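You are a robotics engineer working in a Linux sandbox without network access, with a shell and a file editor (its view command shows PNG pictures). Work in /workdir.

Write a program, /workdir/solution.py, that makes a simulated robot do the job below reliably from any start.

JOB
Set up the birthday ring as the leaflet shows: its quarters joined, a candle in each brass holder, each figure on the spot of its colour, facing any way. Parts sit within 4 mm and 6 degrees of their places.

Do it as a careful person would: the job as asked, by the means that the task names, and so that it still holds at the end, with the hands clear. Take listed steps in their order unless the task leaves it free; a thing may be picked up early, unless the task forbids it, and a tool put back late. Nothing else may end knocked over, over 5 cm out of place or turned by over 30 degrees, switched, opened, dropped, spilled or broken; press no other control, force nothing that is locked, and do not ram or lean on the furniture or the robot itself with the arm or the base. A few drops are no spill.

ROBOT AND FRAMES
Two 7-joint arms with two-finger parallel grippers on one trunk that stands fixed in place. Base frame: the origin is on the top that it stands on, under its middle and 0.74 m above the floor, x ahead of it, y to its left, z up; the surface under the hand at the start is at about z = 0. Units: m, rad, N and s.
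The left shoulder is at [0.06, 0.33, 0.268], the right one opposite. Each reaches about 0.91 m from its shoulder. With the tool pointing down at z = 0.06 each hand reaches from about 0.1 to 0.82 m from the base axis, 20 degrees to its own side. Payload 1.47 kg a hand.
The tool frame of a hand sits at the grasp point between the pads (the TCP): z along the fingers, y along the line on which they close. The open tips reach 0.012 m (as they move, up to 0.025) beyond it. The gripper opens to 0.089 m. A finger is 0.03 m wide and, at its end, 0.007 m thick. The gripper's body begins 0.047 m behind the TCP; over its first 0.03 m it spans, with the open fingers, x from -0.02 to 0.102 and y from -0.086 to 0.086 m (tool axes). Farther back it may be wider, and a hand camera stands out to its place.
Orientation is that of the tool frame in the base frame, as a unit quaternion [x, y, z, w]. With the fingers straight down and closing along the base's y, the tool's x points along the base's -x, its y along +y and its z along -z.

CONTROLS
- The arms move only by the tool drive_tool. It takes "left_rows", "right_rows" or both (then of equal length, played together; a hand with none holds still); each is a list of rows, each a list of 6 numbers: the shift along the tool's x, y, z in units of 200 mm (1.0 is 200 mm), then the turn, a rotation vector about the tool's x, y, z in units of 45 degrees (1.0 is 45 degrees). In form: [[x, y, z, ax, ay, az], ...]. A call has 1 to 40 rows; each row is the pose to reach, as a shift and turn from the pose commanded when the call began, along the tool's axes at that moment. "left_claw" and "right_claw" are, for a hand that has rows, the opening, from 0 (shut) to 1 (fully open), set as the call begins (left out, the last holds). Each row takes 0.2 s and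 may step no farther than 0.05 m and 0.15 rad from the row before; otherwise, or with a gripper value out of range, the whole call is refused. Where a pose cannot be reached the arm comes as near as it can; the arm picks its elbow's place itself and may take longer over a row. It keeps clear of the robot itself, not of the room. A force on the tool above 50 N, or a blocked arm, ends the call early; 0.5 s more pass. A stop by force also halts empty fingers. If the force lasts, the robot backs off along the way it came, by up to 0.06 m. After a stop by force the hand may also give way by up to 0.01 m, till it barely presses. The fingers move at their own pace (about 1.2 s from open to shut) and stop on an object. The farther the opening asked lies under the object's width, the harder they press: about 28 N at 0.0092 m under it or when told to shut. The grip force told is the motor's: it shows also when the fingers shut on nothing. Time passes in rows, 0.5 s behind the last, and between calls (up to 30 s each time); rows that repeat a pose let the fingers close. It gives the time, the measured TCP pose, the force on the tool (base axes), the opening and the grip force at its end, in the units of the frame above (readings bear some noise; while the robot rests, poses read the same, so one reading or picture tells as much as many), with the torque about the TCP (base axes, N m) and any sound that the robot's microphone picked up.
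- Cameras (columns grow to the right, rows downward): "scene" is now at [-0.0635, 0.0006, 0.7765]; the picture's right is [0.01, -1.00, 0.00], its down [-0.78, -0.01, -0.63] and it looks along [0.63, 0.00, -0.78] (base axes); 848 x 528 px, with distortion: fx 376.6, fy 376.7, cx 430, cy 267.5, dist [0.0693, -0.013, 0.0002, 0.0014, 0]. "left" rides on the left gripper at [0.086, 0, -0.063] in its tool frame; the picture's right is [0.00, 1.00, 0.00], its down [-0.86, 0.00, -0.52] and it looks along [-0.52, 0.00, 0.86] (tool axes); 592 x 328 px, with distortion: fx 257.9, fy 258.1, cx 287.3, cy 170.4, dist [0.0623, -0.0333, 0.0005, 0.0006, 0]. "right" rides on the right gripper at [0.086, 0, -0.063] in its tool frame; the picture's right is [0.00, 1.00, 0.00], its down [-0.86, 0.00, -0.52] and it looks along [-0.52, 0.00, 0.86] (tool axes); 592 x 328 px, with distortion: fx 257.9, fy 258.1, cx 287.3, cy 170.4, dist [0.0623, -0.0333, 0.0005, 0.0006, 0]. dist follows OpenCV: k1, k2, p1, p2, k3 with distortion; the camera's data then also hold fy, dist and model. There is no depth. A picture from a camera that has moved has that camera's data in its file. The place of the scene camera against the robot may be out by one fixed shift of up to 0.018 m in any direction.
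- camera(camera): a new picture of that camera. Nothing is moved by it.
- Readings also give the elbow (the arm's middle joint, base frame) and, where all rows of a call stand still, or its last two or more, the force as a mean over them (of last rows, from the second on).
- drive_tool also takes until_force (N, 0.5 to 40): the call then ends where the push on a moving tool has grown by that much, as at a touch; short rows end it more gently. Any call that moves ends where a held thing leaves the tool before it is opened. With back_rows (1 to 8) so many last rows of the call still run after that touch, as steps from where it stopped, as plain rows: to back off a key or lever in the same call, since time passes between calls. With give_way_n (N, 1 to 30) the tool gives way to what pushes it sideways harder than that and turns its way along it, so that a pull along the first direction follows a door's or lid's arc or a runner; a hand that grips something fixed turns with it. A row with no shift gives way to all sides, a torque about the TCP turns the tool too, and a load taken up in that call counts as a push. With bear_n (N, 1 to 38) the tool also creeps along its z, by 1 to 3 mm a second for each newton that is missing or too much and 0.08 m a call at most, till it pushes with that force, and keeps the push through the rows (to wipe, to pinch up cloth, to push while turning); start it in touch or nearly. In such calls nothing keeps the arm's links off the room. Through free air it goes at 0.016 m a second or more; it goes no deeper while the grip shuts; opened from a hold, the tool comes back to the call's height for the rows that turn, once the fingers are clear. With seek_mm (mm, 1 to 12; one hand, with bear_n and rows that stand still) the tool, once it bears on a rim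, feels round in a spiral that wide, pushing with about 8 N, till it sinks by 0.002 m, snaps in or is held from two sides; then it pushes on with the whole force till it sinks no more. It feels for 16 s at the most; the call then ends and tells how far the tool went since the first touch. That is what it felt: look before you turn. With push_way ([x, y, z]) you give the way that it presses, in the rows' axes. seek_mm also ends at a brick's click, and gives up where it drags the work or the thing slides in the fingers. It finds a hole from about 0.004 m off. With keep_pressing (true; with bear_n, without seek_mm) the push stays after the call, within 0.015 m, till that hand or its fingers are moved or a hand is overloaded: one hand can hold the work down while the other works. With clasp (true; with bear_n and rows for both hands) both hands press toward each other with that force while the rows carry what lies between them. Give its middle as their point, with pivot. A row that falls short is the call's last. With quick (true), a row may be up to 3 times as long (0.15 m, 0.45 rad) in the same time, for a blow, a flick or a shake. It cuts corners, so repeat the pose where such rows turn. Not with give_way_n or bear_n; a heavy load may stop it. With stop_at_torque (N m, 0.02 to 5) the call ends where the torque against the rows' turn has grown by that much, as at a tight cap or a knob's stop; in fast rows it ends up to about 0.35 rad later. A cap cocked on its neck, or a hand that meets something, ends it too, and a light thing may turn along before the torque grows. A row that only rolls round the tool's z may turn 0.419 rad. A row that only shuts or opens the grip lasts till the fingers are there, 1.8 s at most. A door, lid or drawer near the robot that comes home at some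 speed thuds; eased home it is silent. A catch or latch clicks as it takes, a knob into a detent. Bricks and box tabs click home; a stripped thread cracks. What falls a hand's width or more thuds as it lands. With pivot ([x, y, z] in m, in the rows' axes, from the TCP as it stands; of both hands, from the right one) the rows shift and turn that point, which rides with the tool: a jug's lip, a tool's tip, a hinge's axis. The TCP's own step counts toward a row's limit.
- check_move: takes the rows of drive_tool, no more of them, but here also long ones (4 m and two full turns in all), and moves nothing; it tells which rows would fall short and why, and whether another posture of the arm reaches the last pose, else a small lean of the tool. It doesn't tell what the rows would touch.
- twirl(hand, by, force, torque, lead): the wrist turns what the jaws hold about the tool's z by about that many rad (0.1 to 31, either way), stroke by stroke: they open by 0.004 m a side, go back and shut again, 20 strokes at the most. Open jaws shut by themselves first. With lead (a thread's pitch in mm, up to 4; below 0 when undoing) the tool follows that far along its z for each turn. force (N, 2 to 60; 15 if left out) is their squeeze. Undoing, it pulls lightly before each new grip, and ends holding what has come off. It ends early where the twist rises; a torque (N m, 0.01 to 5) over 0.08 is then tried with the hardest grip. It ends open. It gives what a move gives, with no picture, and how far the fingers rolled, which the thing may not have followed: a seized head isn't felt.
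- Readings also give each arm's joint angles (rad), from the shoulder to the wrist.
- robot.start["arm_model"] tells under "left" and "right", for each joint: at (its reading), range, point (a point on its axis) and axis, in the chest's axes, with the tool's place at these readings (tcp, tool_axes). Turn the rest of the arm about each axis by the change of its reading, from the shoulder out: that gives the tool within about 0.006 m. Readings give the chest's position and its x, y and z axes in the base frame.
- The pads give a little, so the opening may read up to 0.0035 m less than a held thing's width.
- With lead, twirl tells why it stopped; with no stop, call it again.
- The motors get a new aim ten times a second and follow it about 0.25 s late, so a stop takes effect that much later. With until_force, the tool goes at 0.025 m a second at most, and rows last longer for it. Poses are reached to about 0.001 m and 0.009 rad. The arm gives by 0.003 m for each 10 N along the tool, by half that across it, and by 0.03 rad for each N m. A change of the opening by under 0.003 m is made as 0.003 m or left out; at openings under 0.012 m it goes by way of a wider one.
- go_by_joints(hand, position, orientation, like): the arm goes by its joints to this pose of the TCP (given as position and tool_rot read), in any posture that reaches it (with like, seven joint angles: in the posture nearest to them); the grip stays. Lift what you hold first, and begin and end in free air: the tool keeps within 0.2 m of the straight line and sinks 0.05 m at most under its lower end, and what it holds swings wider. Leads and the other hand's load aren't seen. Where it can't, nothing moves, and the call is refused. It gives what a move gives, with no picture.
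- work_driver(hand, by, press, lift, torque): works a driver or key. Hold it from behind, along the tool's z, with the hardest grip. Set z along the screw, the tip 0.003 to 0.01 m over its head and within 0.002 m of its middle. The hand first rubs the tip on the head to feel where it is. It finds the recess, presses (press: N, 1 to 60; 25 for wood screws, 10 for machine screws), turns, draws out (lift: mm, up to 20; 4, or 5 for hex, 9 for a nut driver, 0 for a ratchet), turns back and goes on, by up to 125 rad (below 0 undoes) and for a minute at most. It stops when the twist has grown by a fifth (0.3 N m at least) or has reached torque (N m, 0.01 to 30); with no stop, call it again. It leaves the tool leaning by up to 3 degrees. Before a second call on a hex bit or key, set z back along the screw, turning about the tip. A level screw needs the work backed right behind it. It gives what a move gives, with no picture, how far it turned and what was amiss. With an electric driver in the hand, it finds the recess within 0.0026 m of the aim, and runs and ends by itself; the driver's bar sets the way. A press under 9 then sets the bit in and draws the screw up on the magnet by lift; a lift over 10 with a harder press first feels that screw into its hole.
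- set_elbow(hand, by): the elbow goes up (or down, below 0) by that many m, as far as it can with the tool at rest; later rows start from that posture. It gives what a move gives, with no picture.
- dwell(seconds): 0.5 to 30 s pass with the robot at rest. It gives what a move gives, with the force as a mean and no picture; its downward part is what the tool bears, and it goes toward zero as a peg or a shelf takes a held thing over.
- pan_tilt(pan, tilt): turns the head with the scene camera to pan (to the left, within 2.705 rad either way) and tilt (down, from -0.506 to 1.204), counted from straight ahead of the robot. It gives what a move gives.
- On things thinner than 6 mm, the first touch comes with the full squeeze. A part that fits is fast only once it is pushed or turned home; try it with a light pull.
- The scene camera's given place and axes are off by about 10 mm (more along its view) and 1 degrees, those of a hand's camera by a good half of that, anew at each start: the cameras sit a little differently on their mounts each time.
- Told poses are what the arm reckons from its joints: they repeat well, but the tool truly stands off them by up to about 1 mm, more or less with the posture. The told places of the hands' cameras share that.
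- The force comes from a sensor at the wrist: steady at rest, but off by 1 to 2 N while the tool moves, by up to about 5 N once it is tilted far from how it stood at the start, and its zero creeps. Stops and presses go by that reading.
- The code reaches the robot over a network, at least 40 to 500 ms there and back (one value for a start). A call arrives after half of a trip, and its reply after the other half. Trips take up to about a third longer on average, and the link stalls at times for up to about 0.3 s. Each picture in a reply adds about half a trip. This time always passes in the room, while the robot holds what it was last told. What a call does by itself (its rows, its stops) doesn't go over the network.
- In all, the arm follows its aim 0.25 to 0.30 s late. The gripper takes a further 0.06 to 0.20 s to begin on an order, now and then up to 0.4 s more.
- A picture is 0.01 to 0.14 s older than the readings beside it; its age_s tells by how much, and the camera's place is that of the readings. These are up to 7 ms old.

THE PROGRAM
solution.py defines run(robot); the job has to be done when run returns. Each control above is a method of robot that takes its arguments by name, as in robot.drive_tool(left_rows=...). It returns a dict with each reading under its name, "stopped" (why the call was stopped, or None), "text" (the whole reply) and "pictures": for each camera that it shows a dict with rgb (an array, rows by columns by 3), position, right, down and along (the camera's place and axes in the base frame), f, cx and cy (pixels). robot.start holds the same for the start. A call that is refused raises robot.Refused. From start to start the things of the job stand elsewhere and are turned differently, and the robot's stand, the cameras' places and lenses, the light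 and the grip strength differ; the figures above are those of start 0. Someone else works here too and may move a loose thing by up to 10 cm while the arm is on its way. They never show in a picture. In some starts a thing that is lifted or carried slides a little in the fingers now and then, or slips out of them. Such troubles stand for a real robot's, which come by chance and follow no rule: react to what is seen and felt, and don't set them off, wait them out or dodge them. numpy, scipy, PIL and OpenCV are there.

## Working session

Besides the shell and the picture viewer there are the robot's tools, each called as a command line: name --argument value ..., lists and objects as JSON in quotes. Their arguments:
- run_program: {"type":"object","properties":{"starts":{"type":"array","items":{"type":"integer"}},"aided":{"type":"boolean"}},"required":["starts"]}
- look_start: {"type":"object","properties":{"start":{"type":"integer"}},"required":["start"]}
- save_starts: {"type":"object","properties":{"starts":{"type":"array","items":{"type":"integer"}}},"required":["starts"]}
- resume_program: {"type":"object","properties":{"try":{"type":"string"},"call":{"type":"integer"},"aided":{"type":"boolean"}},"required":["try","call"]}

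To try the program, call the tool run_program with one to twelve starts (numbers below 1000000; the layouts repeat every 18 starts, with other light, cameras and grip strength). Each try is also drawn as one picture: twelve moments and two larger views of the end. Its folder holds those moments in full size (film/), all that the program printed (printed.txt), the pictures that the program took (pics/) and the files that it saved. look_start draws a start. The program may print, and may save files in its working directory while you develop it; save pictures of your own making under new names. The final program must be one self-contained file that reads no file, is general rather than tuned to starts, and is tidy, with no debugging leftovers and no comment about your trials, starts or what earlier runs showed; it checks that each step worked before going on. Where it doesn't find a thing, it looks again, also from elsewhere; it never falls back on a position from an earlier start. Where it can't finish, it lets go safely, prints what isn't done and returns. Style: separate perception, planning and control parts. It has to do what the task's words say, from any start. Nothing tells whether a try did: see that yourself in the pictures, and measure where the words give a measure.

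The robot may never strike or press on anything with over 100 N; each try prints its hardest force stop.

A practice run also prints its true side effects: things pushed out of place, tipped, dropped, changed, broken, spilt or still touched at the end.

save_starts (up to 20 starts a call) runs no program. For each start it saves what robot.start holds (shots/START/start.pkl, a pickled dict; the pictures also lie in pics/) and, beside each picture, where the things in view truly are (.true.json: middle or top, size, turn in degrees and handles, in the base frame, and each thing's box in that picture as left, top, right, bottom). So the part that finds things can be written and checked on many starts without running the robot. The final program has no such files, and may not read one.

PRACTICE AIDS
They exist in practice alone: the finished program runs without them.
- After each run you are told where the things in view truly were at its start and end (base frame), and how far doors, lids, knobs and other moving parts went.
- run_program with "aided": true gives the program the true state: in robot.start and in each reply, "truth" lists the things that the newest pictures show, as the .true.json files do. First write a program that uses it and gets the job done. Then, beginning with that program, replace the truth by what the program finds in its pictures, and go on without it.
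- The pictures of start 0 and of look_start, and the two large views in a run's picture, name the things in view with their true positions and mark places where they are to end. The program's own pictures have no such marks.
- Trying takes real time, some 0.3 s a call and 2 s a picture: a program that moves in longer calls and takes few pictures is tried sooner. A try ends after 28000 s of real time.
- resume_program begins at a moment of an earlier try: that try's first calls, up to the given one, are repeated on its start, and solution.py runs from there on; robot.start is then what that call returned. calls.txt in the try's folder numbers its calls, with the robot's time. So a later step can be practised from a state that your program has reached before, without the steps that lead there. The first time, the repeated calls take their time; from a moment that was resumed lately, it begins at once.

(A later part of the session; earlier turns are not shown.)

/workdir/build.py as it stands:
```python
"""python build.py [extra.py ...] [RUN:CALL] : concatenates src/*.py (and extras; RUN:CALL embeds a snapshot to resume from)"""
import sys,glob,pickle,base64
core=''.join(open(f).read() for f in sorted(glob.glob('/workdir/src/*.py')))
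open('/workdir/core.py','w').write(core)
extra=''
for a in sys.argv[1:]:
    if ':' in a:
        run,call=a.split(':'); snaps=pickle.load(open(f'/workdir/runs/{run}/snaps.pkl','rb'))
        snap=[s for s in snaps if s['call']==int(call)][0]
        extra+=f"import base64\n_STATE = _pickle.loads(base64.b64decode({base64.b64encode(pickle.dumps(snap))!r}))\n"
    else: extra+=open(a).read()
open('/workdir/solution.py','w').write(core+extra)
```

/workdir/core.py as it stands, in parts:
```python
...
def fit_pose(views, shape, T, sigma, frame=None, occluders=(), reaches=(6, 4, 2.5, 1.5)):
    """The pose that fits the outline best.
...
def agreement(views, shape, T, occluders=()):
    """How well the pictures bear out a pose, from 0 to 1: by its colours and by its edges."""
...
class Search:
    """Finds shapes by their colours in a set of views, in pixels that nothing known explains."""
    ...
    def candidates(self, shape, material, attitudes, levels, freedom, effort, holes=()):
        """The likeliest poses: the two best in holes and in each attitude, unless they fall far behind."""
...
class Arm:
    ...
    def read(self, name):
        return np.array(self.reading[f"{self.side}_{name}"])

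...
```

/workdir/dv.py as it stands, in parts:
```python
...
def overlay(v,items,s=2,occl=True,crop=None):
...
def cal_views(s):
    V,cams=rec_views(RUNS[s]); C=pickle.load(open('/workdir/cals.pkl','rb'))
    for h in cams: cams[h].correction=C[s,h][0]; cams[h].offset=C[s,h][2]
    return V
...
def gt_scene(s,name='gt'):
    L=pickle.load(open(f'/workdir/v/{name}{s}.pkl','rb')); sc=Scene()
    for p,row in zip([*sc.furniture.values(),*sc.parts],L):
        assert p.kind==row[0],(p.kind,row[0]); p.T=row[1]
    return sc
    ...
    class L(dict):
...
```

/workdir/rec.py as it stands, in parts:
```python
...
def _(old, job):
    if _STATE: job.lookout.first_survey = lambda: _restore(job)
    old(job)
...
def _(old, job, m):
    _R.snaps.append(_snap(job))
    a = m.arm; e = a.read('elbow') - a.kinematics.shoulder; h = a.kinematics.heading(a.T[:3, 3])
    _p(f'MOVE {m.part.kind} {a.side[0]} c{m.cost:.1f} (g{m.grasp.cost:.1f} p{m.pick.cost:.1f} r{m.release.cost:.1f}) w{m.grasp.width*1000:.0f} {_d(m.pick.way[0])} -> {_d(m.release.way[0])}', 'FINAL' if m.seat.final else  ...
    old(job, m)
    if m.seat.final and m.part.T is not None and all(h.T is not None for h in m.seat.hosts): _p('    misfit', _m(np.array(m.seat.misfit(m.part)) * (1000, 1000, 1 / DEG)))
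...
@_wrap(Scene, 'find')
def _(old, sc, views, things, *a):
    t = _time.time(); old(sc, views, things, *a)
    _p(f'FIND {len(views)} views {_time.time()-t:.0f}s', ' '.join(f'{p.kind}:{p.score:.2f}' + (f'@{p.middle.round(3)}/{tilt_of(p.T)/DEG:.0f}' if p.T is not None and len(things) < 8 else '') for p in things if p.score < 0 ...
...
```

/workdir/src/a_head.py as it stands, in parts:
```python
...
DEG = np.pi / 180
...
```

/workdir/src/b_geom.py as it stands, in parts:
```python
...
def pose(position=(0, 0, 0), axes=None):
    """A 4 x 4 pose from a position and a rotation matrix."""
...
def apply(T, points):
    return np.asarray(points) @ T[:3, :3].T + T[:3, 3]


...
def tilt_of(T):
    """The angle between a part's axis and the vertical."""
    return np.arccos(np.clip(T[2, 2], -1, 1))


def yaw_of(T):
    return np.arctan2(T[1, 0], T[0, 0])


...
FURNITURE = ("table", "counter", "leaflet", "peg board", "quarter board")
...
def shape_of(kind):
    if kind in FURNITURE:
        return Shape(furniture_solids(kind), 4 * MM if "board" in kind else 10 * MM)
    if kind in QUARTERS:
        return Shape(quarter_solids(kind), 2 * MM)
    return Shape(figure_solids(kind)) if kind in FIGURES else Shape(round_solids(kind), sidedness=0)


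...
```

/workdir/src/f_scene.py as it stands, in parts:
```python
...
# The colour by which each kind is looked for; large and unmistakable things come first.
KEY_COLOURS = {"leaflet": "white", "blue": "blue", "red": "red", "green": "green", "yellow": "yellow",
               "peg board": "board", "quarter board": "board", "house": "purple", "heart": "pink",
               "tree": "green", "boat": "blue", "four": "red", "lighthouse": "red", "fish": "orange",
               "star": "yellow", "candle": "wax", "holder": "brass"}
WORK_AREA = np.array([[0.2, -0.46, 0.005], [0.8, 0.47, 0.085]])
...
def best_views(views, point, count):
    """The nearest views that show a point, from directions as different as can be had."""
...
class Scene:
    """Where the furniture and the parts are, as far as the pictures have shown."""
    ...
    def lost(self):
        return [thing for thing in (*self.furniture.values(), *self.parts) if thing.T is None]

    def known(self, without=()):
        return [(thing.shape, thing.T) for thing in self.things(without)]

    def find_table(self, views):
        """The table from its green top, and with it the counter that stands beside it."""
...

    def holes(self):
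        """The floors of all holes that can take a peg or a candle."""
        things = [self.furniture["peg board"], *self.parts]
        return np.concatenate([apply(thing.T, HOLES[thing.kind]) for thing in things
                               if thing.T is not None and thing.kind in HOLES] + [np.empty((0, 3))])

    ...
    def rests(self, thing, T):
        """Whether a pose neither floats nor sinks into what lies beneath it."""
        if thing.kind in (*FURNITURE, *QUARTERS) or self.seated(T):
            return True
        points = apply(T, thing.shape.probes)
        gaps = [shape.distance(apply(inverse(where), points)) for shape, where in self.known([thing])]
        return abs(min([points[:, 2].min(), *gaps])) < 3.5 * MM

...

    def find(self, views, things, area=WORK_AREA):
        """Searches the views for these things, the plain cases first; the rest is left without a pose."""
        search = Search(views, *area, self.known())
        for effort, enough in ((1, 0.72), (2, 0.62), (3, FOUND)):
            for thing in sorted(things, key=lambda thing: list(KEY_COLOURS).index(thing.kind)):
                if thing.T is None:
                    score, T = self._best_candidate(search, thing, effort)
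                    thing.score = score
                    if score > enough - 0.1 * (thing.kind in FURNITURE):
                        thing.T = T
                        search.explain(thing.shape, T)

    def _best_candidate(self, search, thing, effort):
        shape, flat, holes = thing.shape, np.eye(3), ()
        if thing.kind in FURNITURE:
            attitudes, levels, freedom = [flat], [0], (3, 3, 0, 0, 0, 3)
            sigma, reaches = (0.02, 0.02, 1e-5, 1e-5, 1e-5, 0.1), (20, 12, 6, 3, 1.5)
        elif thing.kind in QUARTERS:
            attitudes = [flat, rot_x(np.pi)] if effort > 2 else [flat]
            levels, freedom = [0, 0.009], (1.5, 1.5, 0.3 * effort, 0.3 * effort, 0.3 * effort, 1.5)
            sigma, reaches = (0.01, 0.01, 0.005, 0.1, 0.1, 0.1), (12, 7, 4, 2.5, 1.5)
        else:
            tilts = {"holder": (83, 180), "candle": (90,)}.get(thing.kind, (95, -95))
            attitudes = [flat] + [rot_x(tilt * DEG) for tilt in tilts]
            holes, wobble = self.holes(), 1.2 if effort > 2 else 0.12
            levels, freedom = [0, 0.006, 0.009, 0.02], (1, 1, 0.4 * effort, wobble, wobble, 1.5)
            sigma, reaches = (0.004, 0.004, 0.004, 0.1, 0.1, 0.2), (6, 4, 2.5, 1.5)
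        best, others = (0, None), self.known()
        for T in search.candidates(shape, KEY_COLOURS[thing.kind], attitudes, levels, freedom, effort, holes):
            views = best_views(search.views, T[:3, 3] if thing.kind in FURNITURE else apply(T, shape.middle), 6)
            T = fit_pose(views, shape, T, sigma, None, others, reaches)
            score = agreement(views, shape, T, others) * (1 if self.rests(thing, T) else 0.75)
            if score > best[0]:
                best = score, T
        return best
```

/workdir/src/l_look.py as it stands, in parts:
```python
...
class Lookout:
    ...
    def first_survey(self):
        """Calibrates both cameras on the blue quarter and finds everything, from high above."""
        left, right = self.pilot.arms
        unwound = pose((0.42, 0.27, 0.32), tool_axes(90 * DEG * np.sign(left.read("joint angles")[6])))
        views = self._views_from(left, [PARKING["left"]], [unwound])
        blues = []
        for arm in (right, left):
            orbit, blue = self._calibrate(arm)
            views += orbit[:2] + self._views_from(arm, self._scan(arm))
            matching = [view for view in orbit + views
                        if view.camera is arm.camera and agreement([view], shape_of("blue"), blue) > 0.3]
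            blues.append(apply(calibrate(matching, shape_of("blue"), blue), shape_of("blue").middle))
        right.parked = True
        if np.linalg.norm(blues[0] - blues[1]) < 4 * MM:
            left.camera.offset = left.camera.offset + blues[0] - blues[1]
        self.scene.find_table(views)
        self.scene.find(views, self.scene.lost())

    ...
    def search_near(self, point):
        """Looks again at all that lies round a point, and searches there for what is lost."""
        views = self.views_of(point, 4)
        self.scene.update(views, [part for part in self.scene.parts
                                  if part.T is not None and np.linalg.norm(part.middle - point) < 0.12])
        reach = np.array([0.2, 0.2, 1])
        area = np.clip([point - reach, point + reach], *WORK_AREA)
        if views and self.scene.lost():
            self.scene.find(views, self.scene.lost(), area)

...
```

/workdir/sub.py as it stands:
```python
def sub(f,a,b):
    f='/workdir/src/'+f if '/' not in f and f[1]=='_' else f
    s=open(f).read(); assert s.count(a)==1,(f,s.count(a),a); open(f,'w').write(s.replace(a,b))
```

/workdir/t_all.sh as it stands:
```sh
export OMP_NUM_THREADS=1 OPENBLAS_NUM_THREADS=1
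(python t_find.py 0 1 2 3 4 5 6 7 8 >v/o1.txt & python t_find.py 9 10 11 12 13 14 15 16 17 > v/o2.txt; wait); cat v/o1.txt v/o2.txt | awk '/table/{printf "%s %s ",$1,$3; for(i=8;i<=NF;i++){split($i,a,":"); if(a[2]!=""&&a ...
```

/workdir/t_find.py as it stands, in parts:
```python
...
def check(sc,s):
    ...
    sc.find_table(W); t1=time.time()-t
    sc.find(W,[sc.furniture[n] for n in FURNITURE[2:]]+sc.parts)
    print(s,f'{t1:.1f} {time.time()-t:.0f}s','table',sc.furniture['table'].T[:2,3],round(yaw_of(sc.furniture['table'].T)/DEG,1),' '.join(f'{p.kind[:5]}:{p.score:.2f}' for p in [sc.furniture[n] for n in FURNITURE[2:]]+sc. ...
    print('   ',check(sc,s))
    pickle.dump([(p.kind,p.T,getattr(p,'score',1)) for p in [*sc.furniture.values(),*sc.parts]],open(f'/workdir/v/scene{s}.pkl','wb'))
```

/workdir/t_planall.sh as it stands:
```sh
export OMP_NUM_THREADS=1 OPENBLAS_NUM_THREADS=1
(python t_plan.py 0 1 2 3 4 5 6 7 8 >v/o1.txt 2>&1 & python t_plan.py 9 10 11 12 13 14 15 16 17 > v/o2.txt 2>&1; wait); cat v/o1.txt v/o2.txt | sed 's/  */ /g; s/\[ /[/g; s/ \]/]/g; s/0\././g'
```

```bash
cd /workdir && python - <<'E'
from sub import sub
sub('f_scene.py',"""            score = agreement(views, shape, T, others) * (1 if self.rests(thing, T) else 0.75)
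""","""            score = agreement(views, shape, T, others) * (1 if self.rests(thing, T) else 0.75)
            score *= 0.85 if tilt_of(T) > 150 * DEG else 1
""")
E
python build.py rec.py && cat t_leaf.py && export OMP_NUM_THREADS=1 && cat > t5.py <<'E'
from dv import *
ims=[]
for s in (13,1,9):
    V=cal_views(s); sc=Scene()
    W=[V[i] for i in (0,1,2,8,9,10,11,12,13,19,20,21,22,23,24,25)]
    sc.find_table(W); search=Search(W,*WORK_AREA,sc.known()); sh=shape_of('leaflet'); G=gt_scene(s).furniture['leaflet'].T
    print(s,'gt',G[:3,3],yaw_of(G)/DEG, agreement(best_views(W,G[:3,3],6),sh,G,sc.known()))
    for eff in (1,2):
      for T in search.candidates(sh,'white',[np.eye(3)],[0],(3,3,0,0,0,3),eff):
        views=best_views(W,T[:3,3],6); F=fit_pose(views,sh,T,(0.02,0.02,1e-5,1e-5,1e-5,0.1),None,sc.known(),(20,12,6,3,1.5))
        print('  ',eff,T[:2,3],round(yaw_of(T)/DEG),F[:2,3],round(yaw_of(F)/DEG),[W.index(v) for v in views],round(agreement(views,sh,F,sc.known()),2))
    if s==13: ims=[overlay(v,[(sh,G)],1) for v in W]
cv2.imwrite('v/a.png',np.vstack([np.hstack(ims[i:i+4]) for i in range(0,16,4)])[::1,::1])
E
python t5.py
```

```text
from dv import *
ims=[]
for s in range(18):
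    V,_=rec_views(RUNS[s]); sc=Scene(); t=time.time(); L=sc.furniture['leaflet']
    sc.find(V[:2],[L,sc.parts[0]],np.array([[0.2,-0.25,0.005],[0.7,0.25,0.085]])); a=(L.T[:2,3].round(3),round(yaw_of(L.T)/DEG),round(L.score,2)) if L.T is not None else L.score; t=time.time()-t; b=sc.parts[0].score
    V=cal_views(s); sc=Scene(); W=[V[i] for i in (0,1,2,8,9,10,11,12,13,19,20,21,22,23,24,25)]; sc.find_table(W); L=sc.furniture['leaflet']; sc.find(W,[L])
    print(s,a,round(b,2),round(t,1),(L.T[:2,3].round(3),round(yaw_of(L.T)/DEG),round(L.score,2)) if L.T is not None else L.score)
    if L.T is not None:
        ims+= [overlay(V[i],[(L.shape,L.T)],s=1)[100:] for i in (1,)]
        rows=pickle.load(open(f'v/scene{s}.pkl','rb')); rows[2]=('leaflet',L.T,1); pickle.dump(rows,open(f'v/gt{s}.pkl','wb'))
mont(ims,'v/a.png',3)
13 gt [0.3183 0.0795 0.    ] 5.006518660927907 0.6628745832478605
   1 [0.2455 0.0061] -37 [0.2197 0.0106] -34 [8, 0, 7, 1, 13, 2] 0.26
   1 [0.3672 0.0116] 20 [0.3459 0.0022] 18 [8, 14, 7, 1, 0, 11] 0.22
   2 [ 0.3083 -0.0226] -8 [ 0.3258 -0.0154] 5 [8, 14, 7, 1, 0, 4] 0.55
   2 [0.3323 0.0844] 7 [0.3178 0.0815] 5 [8, 14, 5, 13, 11, 1] 0.65
1 gt [0.2715 0.0175 0.    ] -4.513353420827798 0.6382435955386435
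   1 [0.2825 0.0337] -5 [0.2711 0.0181] -5 [2, 0, 7, 11, 13, 1] 0.65
   1 [ 0.1614 -0.1607] -70 [ 0.1639 -0.1456] -68 [6, 1, 0, 7] 0.23
   2 [0.288  0.0406] 0 [ 0.2706 -0.0077] -5 [2, 0, 7, 11, 13, 1] 0.72
   2 [ 0.2326 -0.0207] -25 [ 0.2516 -0.0167] -14 [2, 7, 0, 1, 6, 13] 0.34
9 gt [ 0.2891 -0.0954 -0.    ] 6.044167120032435 0.5656461813018686
   1 [ 0.2977 -0.1242] 4 [ 0.291  -0.1336] 6 [8, 6, 4, 1, 7, 3] 0.55
   1 [ 0.3229 -0.0077] 26 [ 0.3118 -0.0095] 22 [8, 14, 7, 11, 0, 4] 0.16
   2 [ 0.2994 -0.014 ] 11 [ 0.2818 -0.0303] 6 [8, 14, 7, 4, 13, 0] 0.66
   2 [ 0.2947 -0.1254] 3 [ 0.291  -0.1335] 6 [8, 6, 4, 1, 7, 3] 0.55
```

View /workdir/v/a.png

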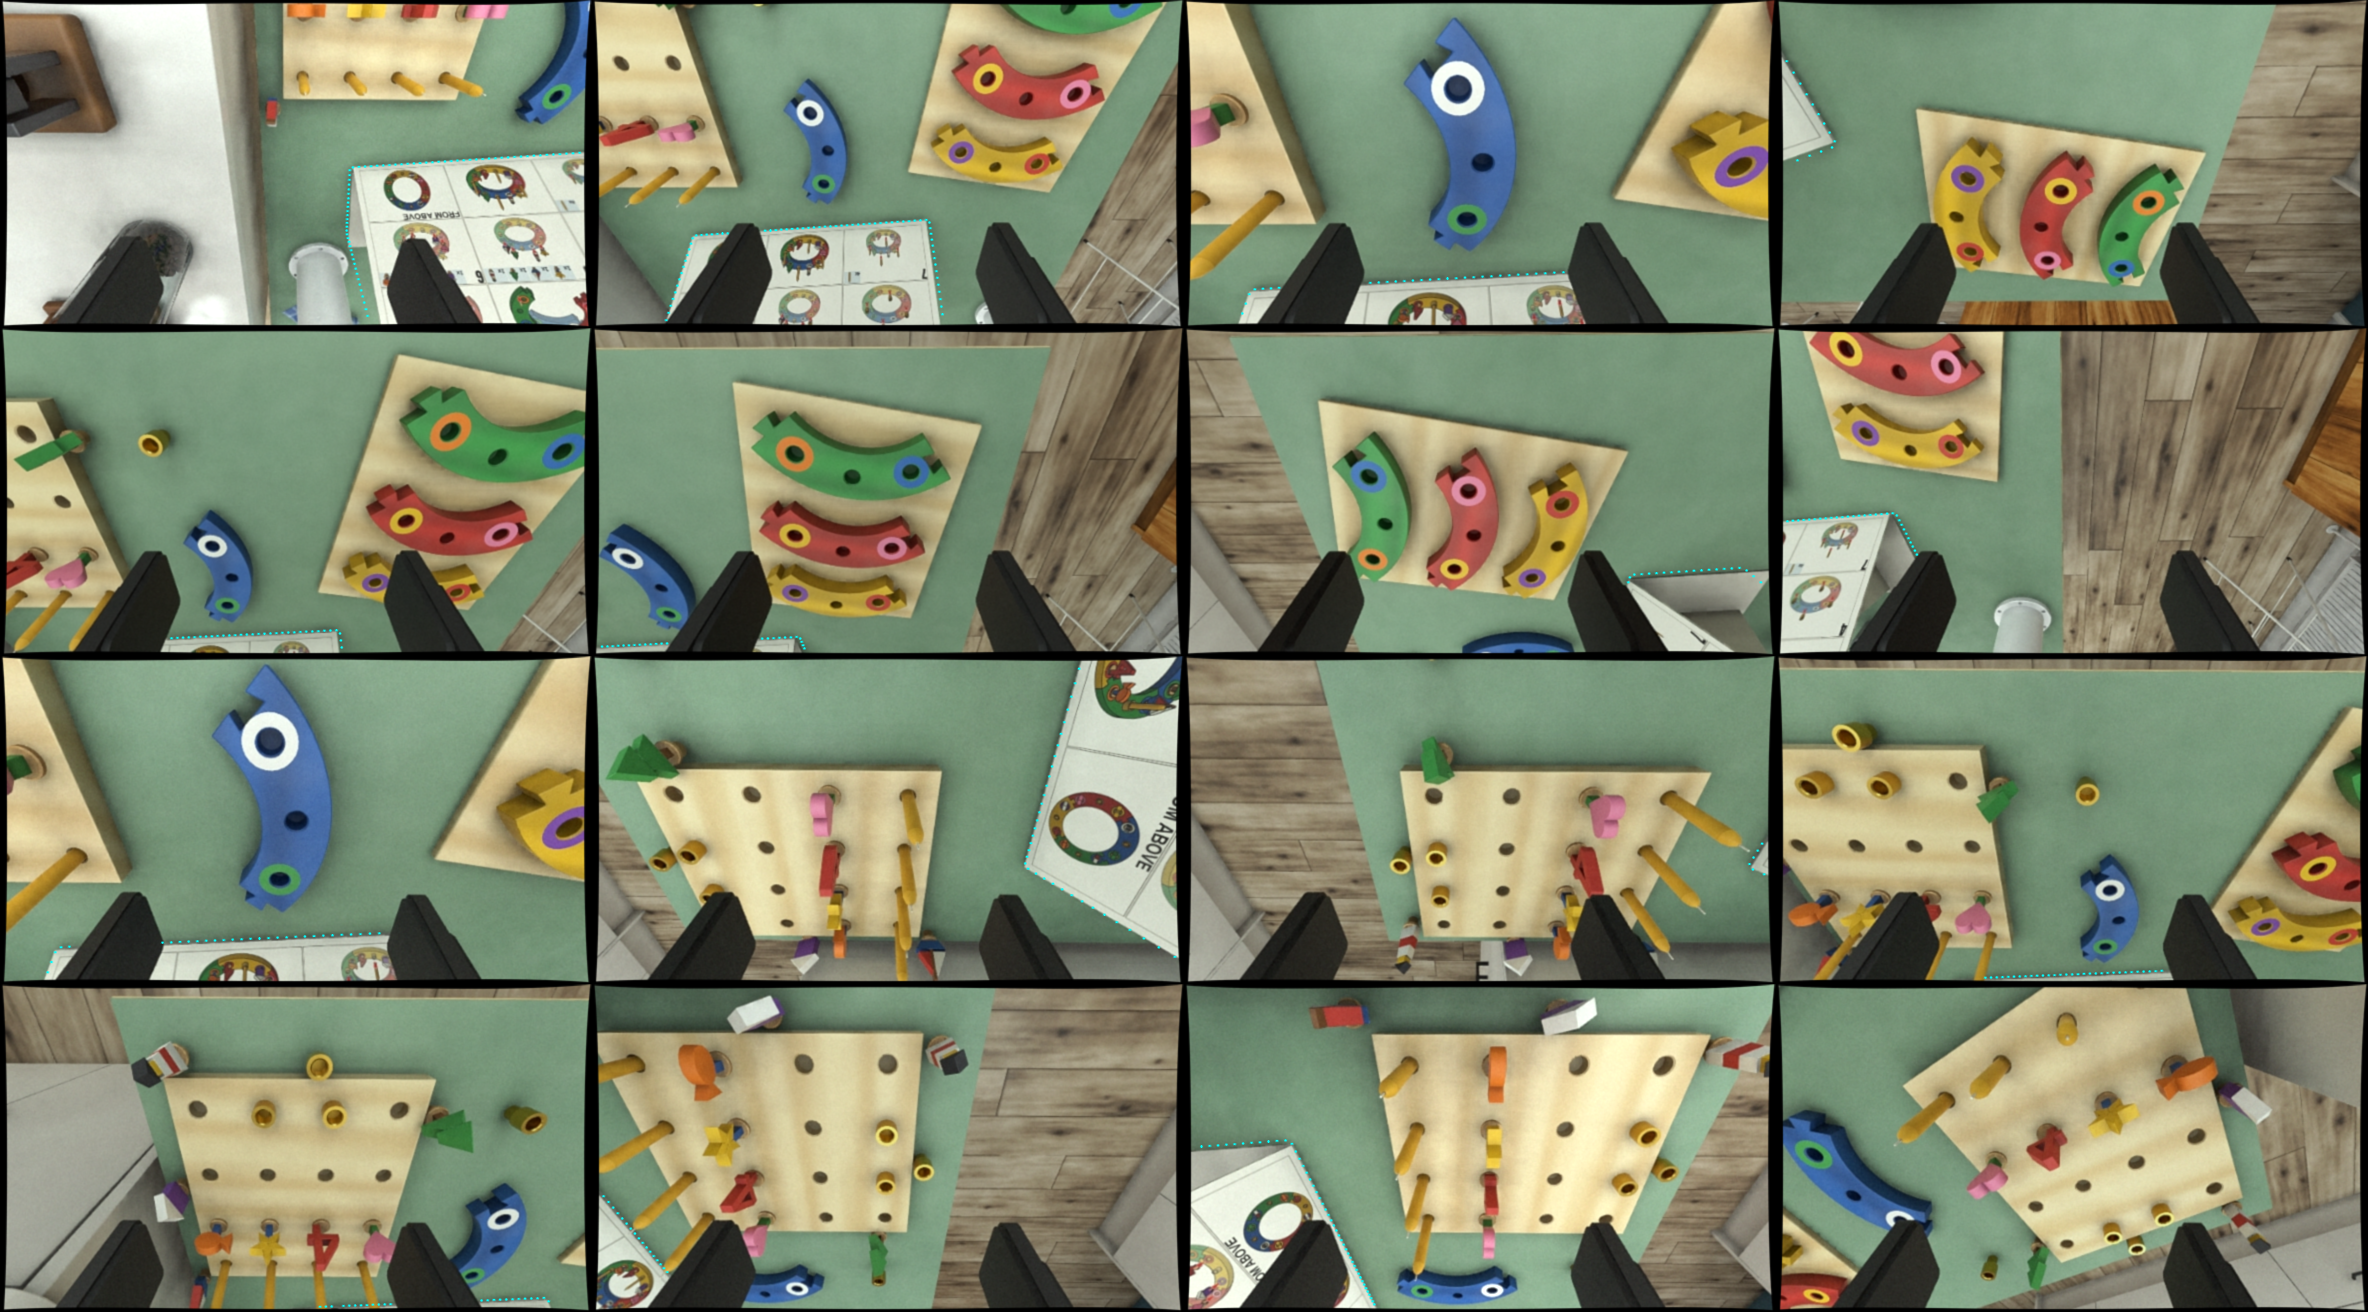

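```bash
cd /workdir && python - <<'E'
from sub import sub
sub('f_scene.py',"""    def holes(self):
""",'''    def find_leaflet(self, views):
        """The leaflet's stand: first its front edge, then its place along that, which few views tell."""
        shape, others = shape_of("leaflet"), self.known()

        def best_fit(poses):
            fits = [fit_pose(views, shape, T, (0.02, 0.02, 1e-5, 1e-5, 1e-5, 0.1), None, others, (20, 12, 6, 3, 1.5))
                    for T in poses]
            return max(((agreement(views, shape, T, others), T) for T in fits), key=lambda pair: pair[0])

        guesses = Search(views, *WORK_AREA, others).candidates(shape, "white", [np.eye(3)], [0], (3, 3, 0, 0, 0, 3), 3)
        if guesses:
            front = best_fit(guesses)[1]
            score, T = best_fit([front @ pose((0, 0.025 * step, 0)) for step in range(-5, 6)])
            self.furniture["leaflet"].score = score
            self.furniture["leaflet"].T = T if score > 0.45 else None

    def holes(self):
''')
sub('f_scene.py','''KEY_COLOURS = {"leaflet": "white", "blue": "blue", "red": "red", "green": "green", "yellow": "yellow",
''','''KEY_COLOURS = {"blue": "blue", "red": "red", "green": "green", "yellow": "yellow",
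''')
sub('f_scene.py','''    def find(self, views, things, area=WORK_AREA):
        """Searches the views for these things, the plain cases first; the rest is left without a pose."""
        search = Search(views, *area, self.known())
''','''    def find(self, views, area=WORK_AREA):
        """Searches the views for what is lost, the plain cases first; the rest is left without a pose."""
        if self.furniture["leaflet"].T is None:
            self.find_leaflet(views)
        things = [thing for thing in self.lost() if thing.kind in KEY_COLOURS]
        search = Search(views, *area, self.known())
''')
sub('f_scene.py',"best_views(search.views, T[:3, 3] if thing.kind in FURNITURE else apply(T, shape.middle), 6)","best_views(search.views, apply(T, shape.middle), 6)")
s=open('src/l_look.py').read()
s=s.replace("self.scene.find(views, self.scene.lost(), area)","self.scene.find(views, area)").replace("self.scene.find(views, self.scene.lost())","self.scene.find(views)")
open('src/l_look.py','w').write(s)
s=open('rec.py').read()
s=s.replace("""def _(old, sc, views, things, *a):
    t = _time.time(); old(sc, views, things, *a)""","""def _(old, sc, views, *a):
    things = sc.lost(); t = _time.time(); old(sc, views, *a)""")
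open('rec.py','w').write(s)
s=open('t_find.py').read().replace("sc.find(W,[sc.furniture[n] for n in FURNITURE[2:]]+sc.parts)","sc.find(W)").replace("print('   ',check(sc,s))","L=sc.furniture['leaflet'].T; print('   ',check(sc,s), L is not None and (L[:2,3],round(yaw_of(L)/DEG)))")
open('t_find.py','w').write(s)
E
python build.py rec.py && export OMP_NUM_THREADS=1 && (python t_find.py 13 1 & python t_find.py 9 4; wait) | cut -c1-250; (bash t_all.sh > v/all.txt 2>&1; bash t_planall.sh > v/plan.txt 2>&1) & 
sleep 1
```

```text
13 0.6 26s table [0.7587 0.4414] 0.0 leafl:0.65 peg b:0.79 quart:0.86 blue:0.95 red:0.94 green:0.93 yello:0.87 star:0.81 boat:0.77 tree:0.89 light:0.77 house:0.83 four:0.90 heart:0.86 fish:0.84 holde:0.84 holde:0.88 holde:0.84 holde:0.84 candl:0.85 c
    [] (array([0.3184, 0.0806]), 5)
1 0.1 26s table [0.7089 0.4406] -0.0 leafl:0.68 peg b:0.78 quart:0.91 blue:0.95 red:0.95 green:0.95 yello:0.86 star:0.76 boat:0.76 tree:0.87 light:0.69 house:0.83 four:0.90 heart:0.87 fish:0.83 holde:0.87 holde:0.86 holde:0.82 holde:0.82 candl:0.85 c
    [] (array([ 0.2704, -0.008 ]), -5)
9 0.6 27s table [0.7585 0.4396] 0.0 leafl:0.68 peg b:0.76 quart:0.94 blue:0.95 red:0.95 green:0.94 yello:0.83 star:0.77 boat:0.74 tree:0.85 light:0.72 house:0.81 four:0.89 heart:0.84 fish:0.82 holde:0.86 holde:0.82 holde:0.74 holde:0.80 candl:0.85 ca
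    [] (array([ 0.2809, -0.0251]), 6)
4 0.1 29s table [0.7601 0.4392] -0.0 leafl:0.64 peg b:0.70 quart:0.91 blue:0.95 red:0.95 green:0.92 yello:0.86 star:0.77 boat:0.73 tree:0.81 light:0.63 house:0.81 four:0.86 heart:0.84 fish:0.80 holde:0.77 holde:0.82 holde:0.79 holde:0.77 candl:0.83 c
    [] (array([0.2974, 0.0154]), -14)
```

run_program --starts '[14,17]'

```text
start 14: the program ran to its end; ended at 1502 s after 745 calls; force stops 0; side effects: none; picture: runs/011_start14/film.png
truly, at the start (base frame, m): blue ring quarter middle [0.454, 0.036, 0.01], turned -139.0 degrees; green ring quarter middle [0.652, -0.281, 0.019], turned 86.0 degrees; yellow ring quarter middle [0.427, -0.228, 0.019], turned -117.0 degrees; red ring quarter middle [0.554, -0.274, 0.019], turned 86.0 degrees; brass candle holder middle [0.713, 0.236, 0.015], turned 119.0 degrees; beeswax candle middle [0.449, 0.192, 0.05], turned 90.0 degrees; brass candle holder middle [0.716, 0.285, 0.015], turned -143.0 degrees; beeswax candle middle [0.449, 0.254, 0.05], turned 90.0 degrees; brass candle holder middle [0.671, 0.316, 0.021], turned 90.0 degrees; beeswax candle middle [0.449, 0.316, 0.05], turned 90.0 degrees; brass candle holder middle [0.715, 0.406, 0.015], turned 44.0 degrees; beeswax candle middle [0.449, 0.378, 0.05], turned 90.0 degrees; wooden number four middle [0.523, 0.254, 0.042], turned 90.0 degrees; wooden sailing boat middle [0.597, 0.192, 0.042], turned 90.0 degrees; wooden fish middle [0.523, 0.378, 0.032], turned 90.0 degrees; wooden lighthouse middle [0.597, 0.316, 0.044], turned 90.0 degrees
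truly, at the end (base frame, m): blue ring quarter middle [0.588, 0.029, 0.01], turned -74.0 degrees; green ring quarter middle [0.52, -0.09, 0.01], turned -166.0 degrees; yellow ring quarter middle [0.398, -0.02, 0.01], turned 106.0 degrees; red ring quarter middle [0.466, 0.099, 0.01], turned 14.0 degrees; brass candle holder middle [0.464, 0.112, 0.022], turned 67.0 degrees; beeswax candle middle [0.523, -0.103, 0.067], turned 68.0 degrees; brass candle holder middle [0.387, -0.023, 0.022], turned -176.0 degrees; beeswax candle middle [0.464, 0.111, 0.067], turned 71.0 degrees; brass candle holder middle [0.523, -0.103, 0.022], turned 7.0 degrees; beeswax candle middle [0.6, 0.032, 0.067], turned 53.0 degrees; brass candle holder middle [0.6, 0.033, 0.022], turned 23.0 degrees; beeswax candle middle [0.449, 0.378, 0.05], turned 90.0 degrees; wooden number four middle [0.417, -0.072, 0.043], turned 136.0 degrees; wooden sailing boat middle [0.573, -0.074, 0.043], turned 133.0 degrees; wooden fish middle [0.466, -0.1, 0.033], turned 134.0 degrees; wooden lighthouse middle [0.57, 0.081, 0.045], turned 152.0 degrees
0.1 -4.8) 0.80
[652]     misfit (1.2 -0.0 0.1)
[652] INSPECT
[663]     refit blue (0.2 0.0 -0.8)(0.2 -0.2 0.0) 0.91
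[663]     refit red (0.5 -0.6 0.4)(0.3 -0.0 -0.1) 0.91
[663]     refit green (-0.1 -0.4 -0.1)(-0.3 0.5 -0.0) 0.89
[663]     refit yellow (-0.0 -0.1 0.2)(-0.0 -0.0 -0.1) 0.75
[663]     refit star (-0.0 0.1 -0.1)(-0.5 -0.1 0.2) 0.76
[663]     refit boat (-0.1 -0.3 2.7)(0.3 -0.6 0.3) 0.74
[663]     refit tree (-0.1 -0.1 1.5)(-0.2 -0.1 -0.3) 0.79
[663]     refit lighthouse (0.5 -0.2 1.8)(0.3 0.9 -0.3) 0.68
[663]     refit house (0.5 -0.4 1.1)(-0.4 0.1 0.3) 0.76
[663]     refit four (0.8 -0.7 0.9)(-1.0 -0.6 0.9) 0.81
[663]     refit heart (1.1 -0.7 1.8)(-0.3 -0.4 0.1) 0.80
[663]     refit fish (-0.1 -0.2 0.7)(0.5 -0.9 0.7) 0.82
[663]     refit holder (-0.3 0.1 0.6)(-0.2 0.9 0.6) 0.76
[663]     refit holder (3.1 -2.0 1.2)(-2.4 -2.9 -0.1) 0.74
[663]     refit holder (0.0 -0.0 0.3)(-0.1 -0.8 6.8) 0.86
[663]     refit candle (0.1 0.0 -1.2)(-0.3 -1.1 -2.5) 0.75
[663]     refit candle (-0.8 0.4 -0.8)(2.2 3.5 4.4) 0.71
[663]     refit candle (-0.3 -0.0 -0.4)(0.2 0.5 5.2) 0.73
[663] FIND 5 views 2s holder:0.41
[671]     refit yellow (0.0 0.1 0.1)(0.3 -0.3 0.0) 0.67
[671]     refit house (-0.1 0.2 -0.4)(0.2 0.2 -0.0) 0.83
[671]     refit four (0.2 -0.2 -0.0)(-0.6 -0.5 -0.2) 0.80
[671]     refit heart (-0.3 -0.1 -0.5)(-0.0 -0.2 -0.4) 0.82
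[671]     refit fish (0.0 0.2 0.3)(-0.7 0.6 -0.6) 0.83
[671] FIND 4 views 3s holder:0.53
[675]     elbow -61 -> -40 1.0s (0.1 -0.1 0.3)(-0.0 -0.2 0.0)
[701] FIND 14 views 5s holder:0.01
[711]     refit yellow (0.2 0.2 -0.1)(0.3 -0.3 0.1) 0.66
[711]     refit house (0.1 -0.1 0.1)(0.1 0.3 -0.1) 0.84
[711]     refit four (-0.1 0.2 0.2)(0.3 0.3 -0.0) 0.83
[711]     refit heart (-0.0 0.1 -0.4)(-0.4 -0.1 -0.1) 0.85
[711]     refit fish (-0.1 0.1 -0.2)(0.0 0.1 0.2) 0.86
[711] FIND 4 views 2s holder:0.52
[721]     elbow -50 -> -26 1.1s (-0.6 1.5 0.6)(0.0 0.0 0.0)
[724]     elbow -51 -> -28 1.1s (-0.0 -0.4 0.3)(-0.1 -0.1 -0.1)
[732]     elbow 59 -> 16 1.3s (-0.1 -0.3 -0.5)(0.0 -0.0 0.1)
[744] FIND 14 views 5s holder:0.42
[744]     ring blue(1.1 -0.7 0.2) red(0.9 0.7 0.5) gree(1.1 1.0 0.2) yell(0.9 0.4 0.2) star(0.6 1.7 0.5) boat(0.6 2.7 0.7) tree(0.3 1.6 0.1) ligh(0.8 1.8 0.8) hous(0.8 0.9 0.8) four(1.1 1.1 1.4) hear(0.4 1.0 0.8) fish(0.4 0.8 0.4) hold(0.2 2.0 0.9) hold(1.3 2.3 3.5) hold(0.7 1.3 0.9) cand(0.8 -1.2 0.4) cand(0.6 -0.7 0.4) cand(0.9 -0.4 0.6)
Not in place: holder, candle.
746 calls, 268 pictures, 1592s real, cpu 145s

start 17: the program ran to its end; ended at 1894 s after 788 calls; force stops 0; side effects: none; picture: runs/011_start17/film.png
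truly, at the start (base frame, m): blue ring quarter middle [0.476, 0.047, 0.01], turned -155.0 degrees; green ring quarter middle [0.668, -0.152, 0.018], turned 63.0 degrees; yellow ring quarter middle [0.442, -0.273, 0.019], turned 89.0 degrees; red ring quarter middle [0.54, -0.275, 0.019], turned 89.0 degrees; brass candle holder middle [0.671, 0.192, 0.021], turned 90.0 degrees; beeswax candle middle [0.449, 0.192, 0.05], turned 90.0 degrees; brass candle holder middle [0.711, 0.31, 0.015], turned -22.0 degrees; beeswax candle middle [0.449, 0.254, 0.05], turned 90.0 degrees; brass candle holder middle [0.715, 0.208, 0.015], turned -46.0 degrees; beeswax candle middle [0.449, 0.316, 0.05], turned 90.0 degrees; brass candle holder middle [0.712, 0.374, 0.015], turned -31.0 degrees; beeswax candle middle [0.449, 0.378, 0.05], turned 90.0 degrees; wooden number four middle [0.473, 0.152, 0.036], turned -167.0 degrees; wooden sailing boat middle [0.597, 0.192, 0.042], turned 90.0 degrees; wooden fish middle [0.523, 0.378, 0.032], turned 90.0 degrees; wooden lighthouse middle [0.404, 0.396, 0.038], turned 131.0 degrees
truly, at the end (base frame, m): blue ring quarter middle [0.582, 0.045, 0.01], turned -60.0 degrees; green ring quarter middle [0.546, -0.089, 0.01], turned -150.0 degrees; yellow ring quarter middle [0.411, -0.053, 0.01], turned 120.0 degrees; red ring quarter middle [0.447, 0.08, 0.01], turned 30.0 degrees; brass candle holder middle [0.401, -0.059, 0.022], turned 128.0 degrees; beeswax candle middle [0.441, 0.09, 0.067], turned 81.0 degrees; brass candle holder middle [0.593, 0.05, 0.022], turned -49.0 degrees; beeswax candle middle [0.593, 0.05, 0.067], turned 76.0 degrees; brass candle holder middle [0.441, 0.09, 0.022], turned -87.0 degrees; beeswax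 candle middle [0.418, -0.201, 0.015], turned 30.0 degrees; brass candle holder middle [0.553, -0.099, 0.022], turned -68.0 degrees; beeswax candle middle [0.553, -0.1, 0.067], turned 49.0 degrees; wooden number four middle [0.441, -0.099, 0.043], turned 136.0 degrees; wooden sailing boat middle [0.59, 0.13, 0.017], turned -11.0 degrees; wooden fish middle [0.497, -0.114, 0.033], turned 135.0 degrees; wooden lighthouse middle [0.552, 0.091, 0.045], turned 151.0 degrees
 0.0 0.0)
[702]     elbow -51 -> -21 1.5s (0.1 0.1 0.0)(-0.1 0.1 -0.0)
[705]     refit blue (0.1 0.2 -0.1)(0.2 -0.2 0.0) 0.93
[705]     refit red (-0.2 0.2 -0.5)(0.5 0.4 0.0) 0.93
[705]     refit green (0.3 0.2 0.0)(-0.5 -0.5 0.1) 0.92
[705]     refit yellow (0.1 0.0 -0.3)(0.3 -0.5 0.0) 0.77
[705]     refit star (0.3 0.0 -0.2)(-0.2 -0.0 -0.6) 0.76
[705]     refit tree (0.0 0.0 0.1)(-0.1 -0.1 -0.4) 0.85
[705]     refit lighthouse (-0.1 0.1 -0.1)(-0.3 -0.1 -0.2) 0.74
[705]     refit house (-0.2 -0.8 -0.5)(-0.0 -0.4 0.5) 0.80
[705]     refit four (-0.2 0.1 -0.3)(-0.2 0.6 -0.0) 0.81
[705]     refit heart (0.1 -0.0 -0.3)(-0.3 0.2 -0.0) 0.82
[705]     refit fish (-0.3 0.1 -0.6)(-0.2 0.1 -0.5) 0.85
[705]     refit holder (-0.0 -0.1 0.3)(-0.4 -0.4 -0.9) 0.77
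[705]     refit holder (0.1 -0.3 0.1)(-1.6 -0.5 12.2) 0.75
[705]     refit holder (0.1 -0.2 -0.0)(0.5 -0.8 -6.3) 0.87
[705]     refit candle (0.6 -0.9 -0.0)(1.3 0.5 5.9) 0.72
[705]     refit candle (0.1 0.3 -0.7)(0.2 0.4 18.1) 0.81
[705]     refit candle (0.6 -0.0 0.5)(-0.9 1.5 -2.9) 0.73
[705] FIND 5 views 2s holder:0.36
[713]     refit yellow (-0.0 0.0 0.3)(0.1 -0.3 0.1) 0.67
[713]     refit house (-0.2 0.3 -0.1)(0.5 0.8 -0.5) 0.83
[713]     refit four (0.2 0.0 -0.0)(0.2 -0.3 -0.8) 0.81
[713]     refit heart (0.0 -0.4 -0.0)(1.1 0.5 -0.7) 0.83
[713]     refit fish (-0.0 0.2 0.4)(-0.2 -0.6 0.7) 0.83
[713] FIND 4 views 2s holder:0.46
[717]     elbow -52 -> -25 1.5s (0.5 -0.5 0.3)(0.0 -0.0 -0.2)
[739]     elbow -45 -> -16 1.4s (0.0 0.3 -0.2)(0.2 0.2 -0.0)
[744] FIND 14 views 6s holder:0.11
[754]     refit yellow (-0.0 0.2 0.8)(0.4 -0.4 -0.0) 0.67
[754]     refit house (0.1 -0.0 0.2)(0.2 0.1 -0.1) 0.83
[754]     refit four (0.1 0.0 0.2)(-0.1 0.2 -0.3) 0.83
[754]     refit heart (-0.1 0.0 -0.1)(-0.6 -0.4 0.4) 0.83
[754]     refit fish (0.2 -0.0 -0.4)(0.1 -0.2 0.0) 0.86
[754] FIND 4 views 2s holder:0.41
[764]     elbow -39 -> -40 1.2s (0.1 -0.3 0.0)(0.0 0.0 0.0)
[767]     elbow -69 -> -52 1.3s (0.0 0.2 0.0)(0.1 0.1 -0.1)
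[775]     elbow 103 -> 45 1.6s (-0.2 -0.5 -0.5)(-0.0 0.1 0.1)
[787] FIND 14 views 5s holder:0.29
[787]     ring blue(1.3 0.4 0.3) red(1.3 0.5 0.5) gree(1.4 0.0 0.5) yell(1.4 -0.0 0.3) star(0.4 1.9 0.2) tree(0.1 1.7 0.6) ligh(0.7 1.8 0.6) hous(1.2 1.1 1.1) four(0.8 1.0 1.4) hear(1.0 1.5 0.2) fish(0.1 0.8 0.5) hold(0.8 1.7 0.5) hold(1.1 1.7 1.2) hold(0.8 1.3 1.1) cand(0.5 -0.5 0.6) cand(0.7 -0.7 0.2) cand(0.7 -0.3 0.5)
Not in place: boat, holder, candle.
789 calls, 276 pictures, 1860s real, cpu 188s
```

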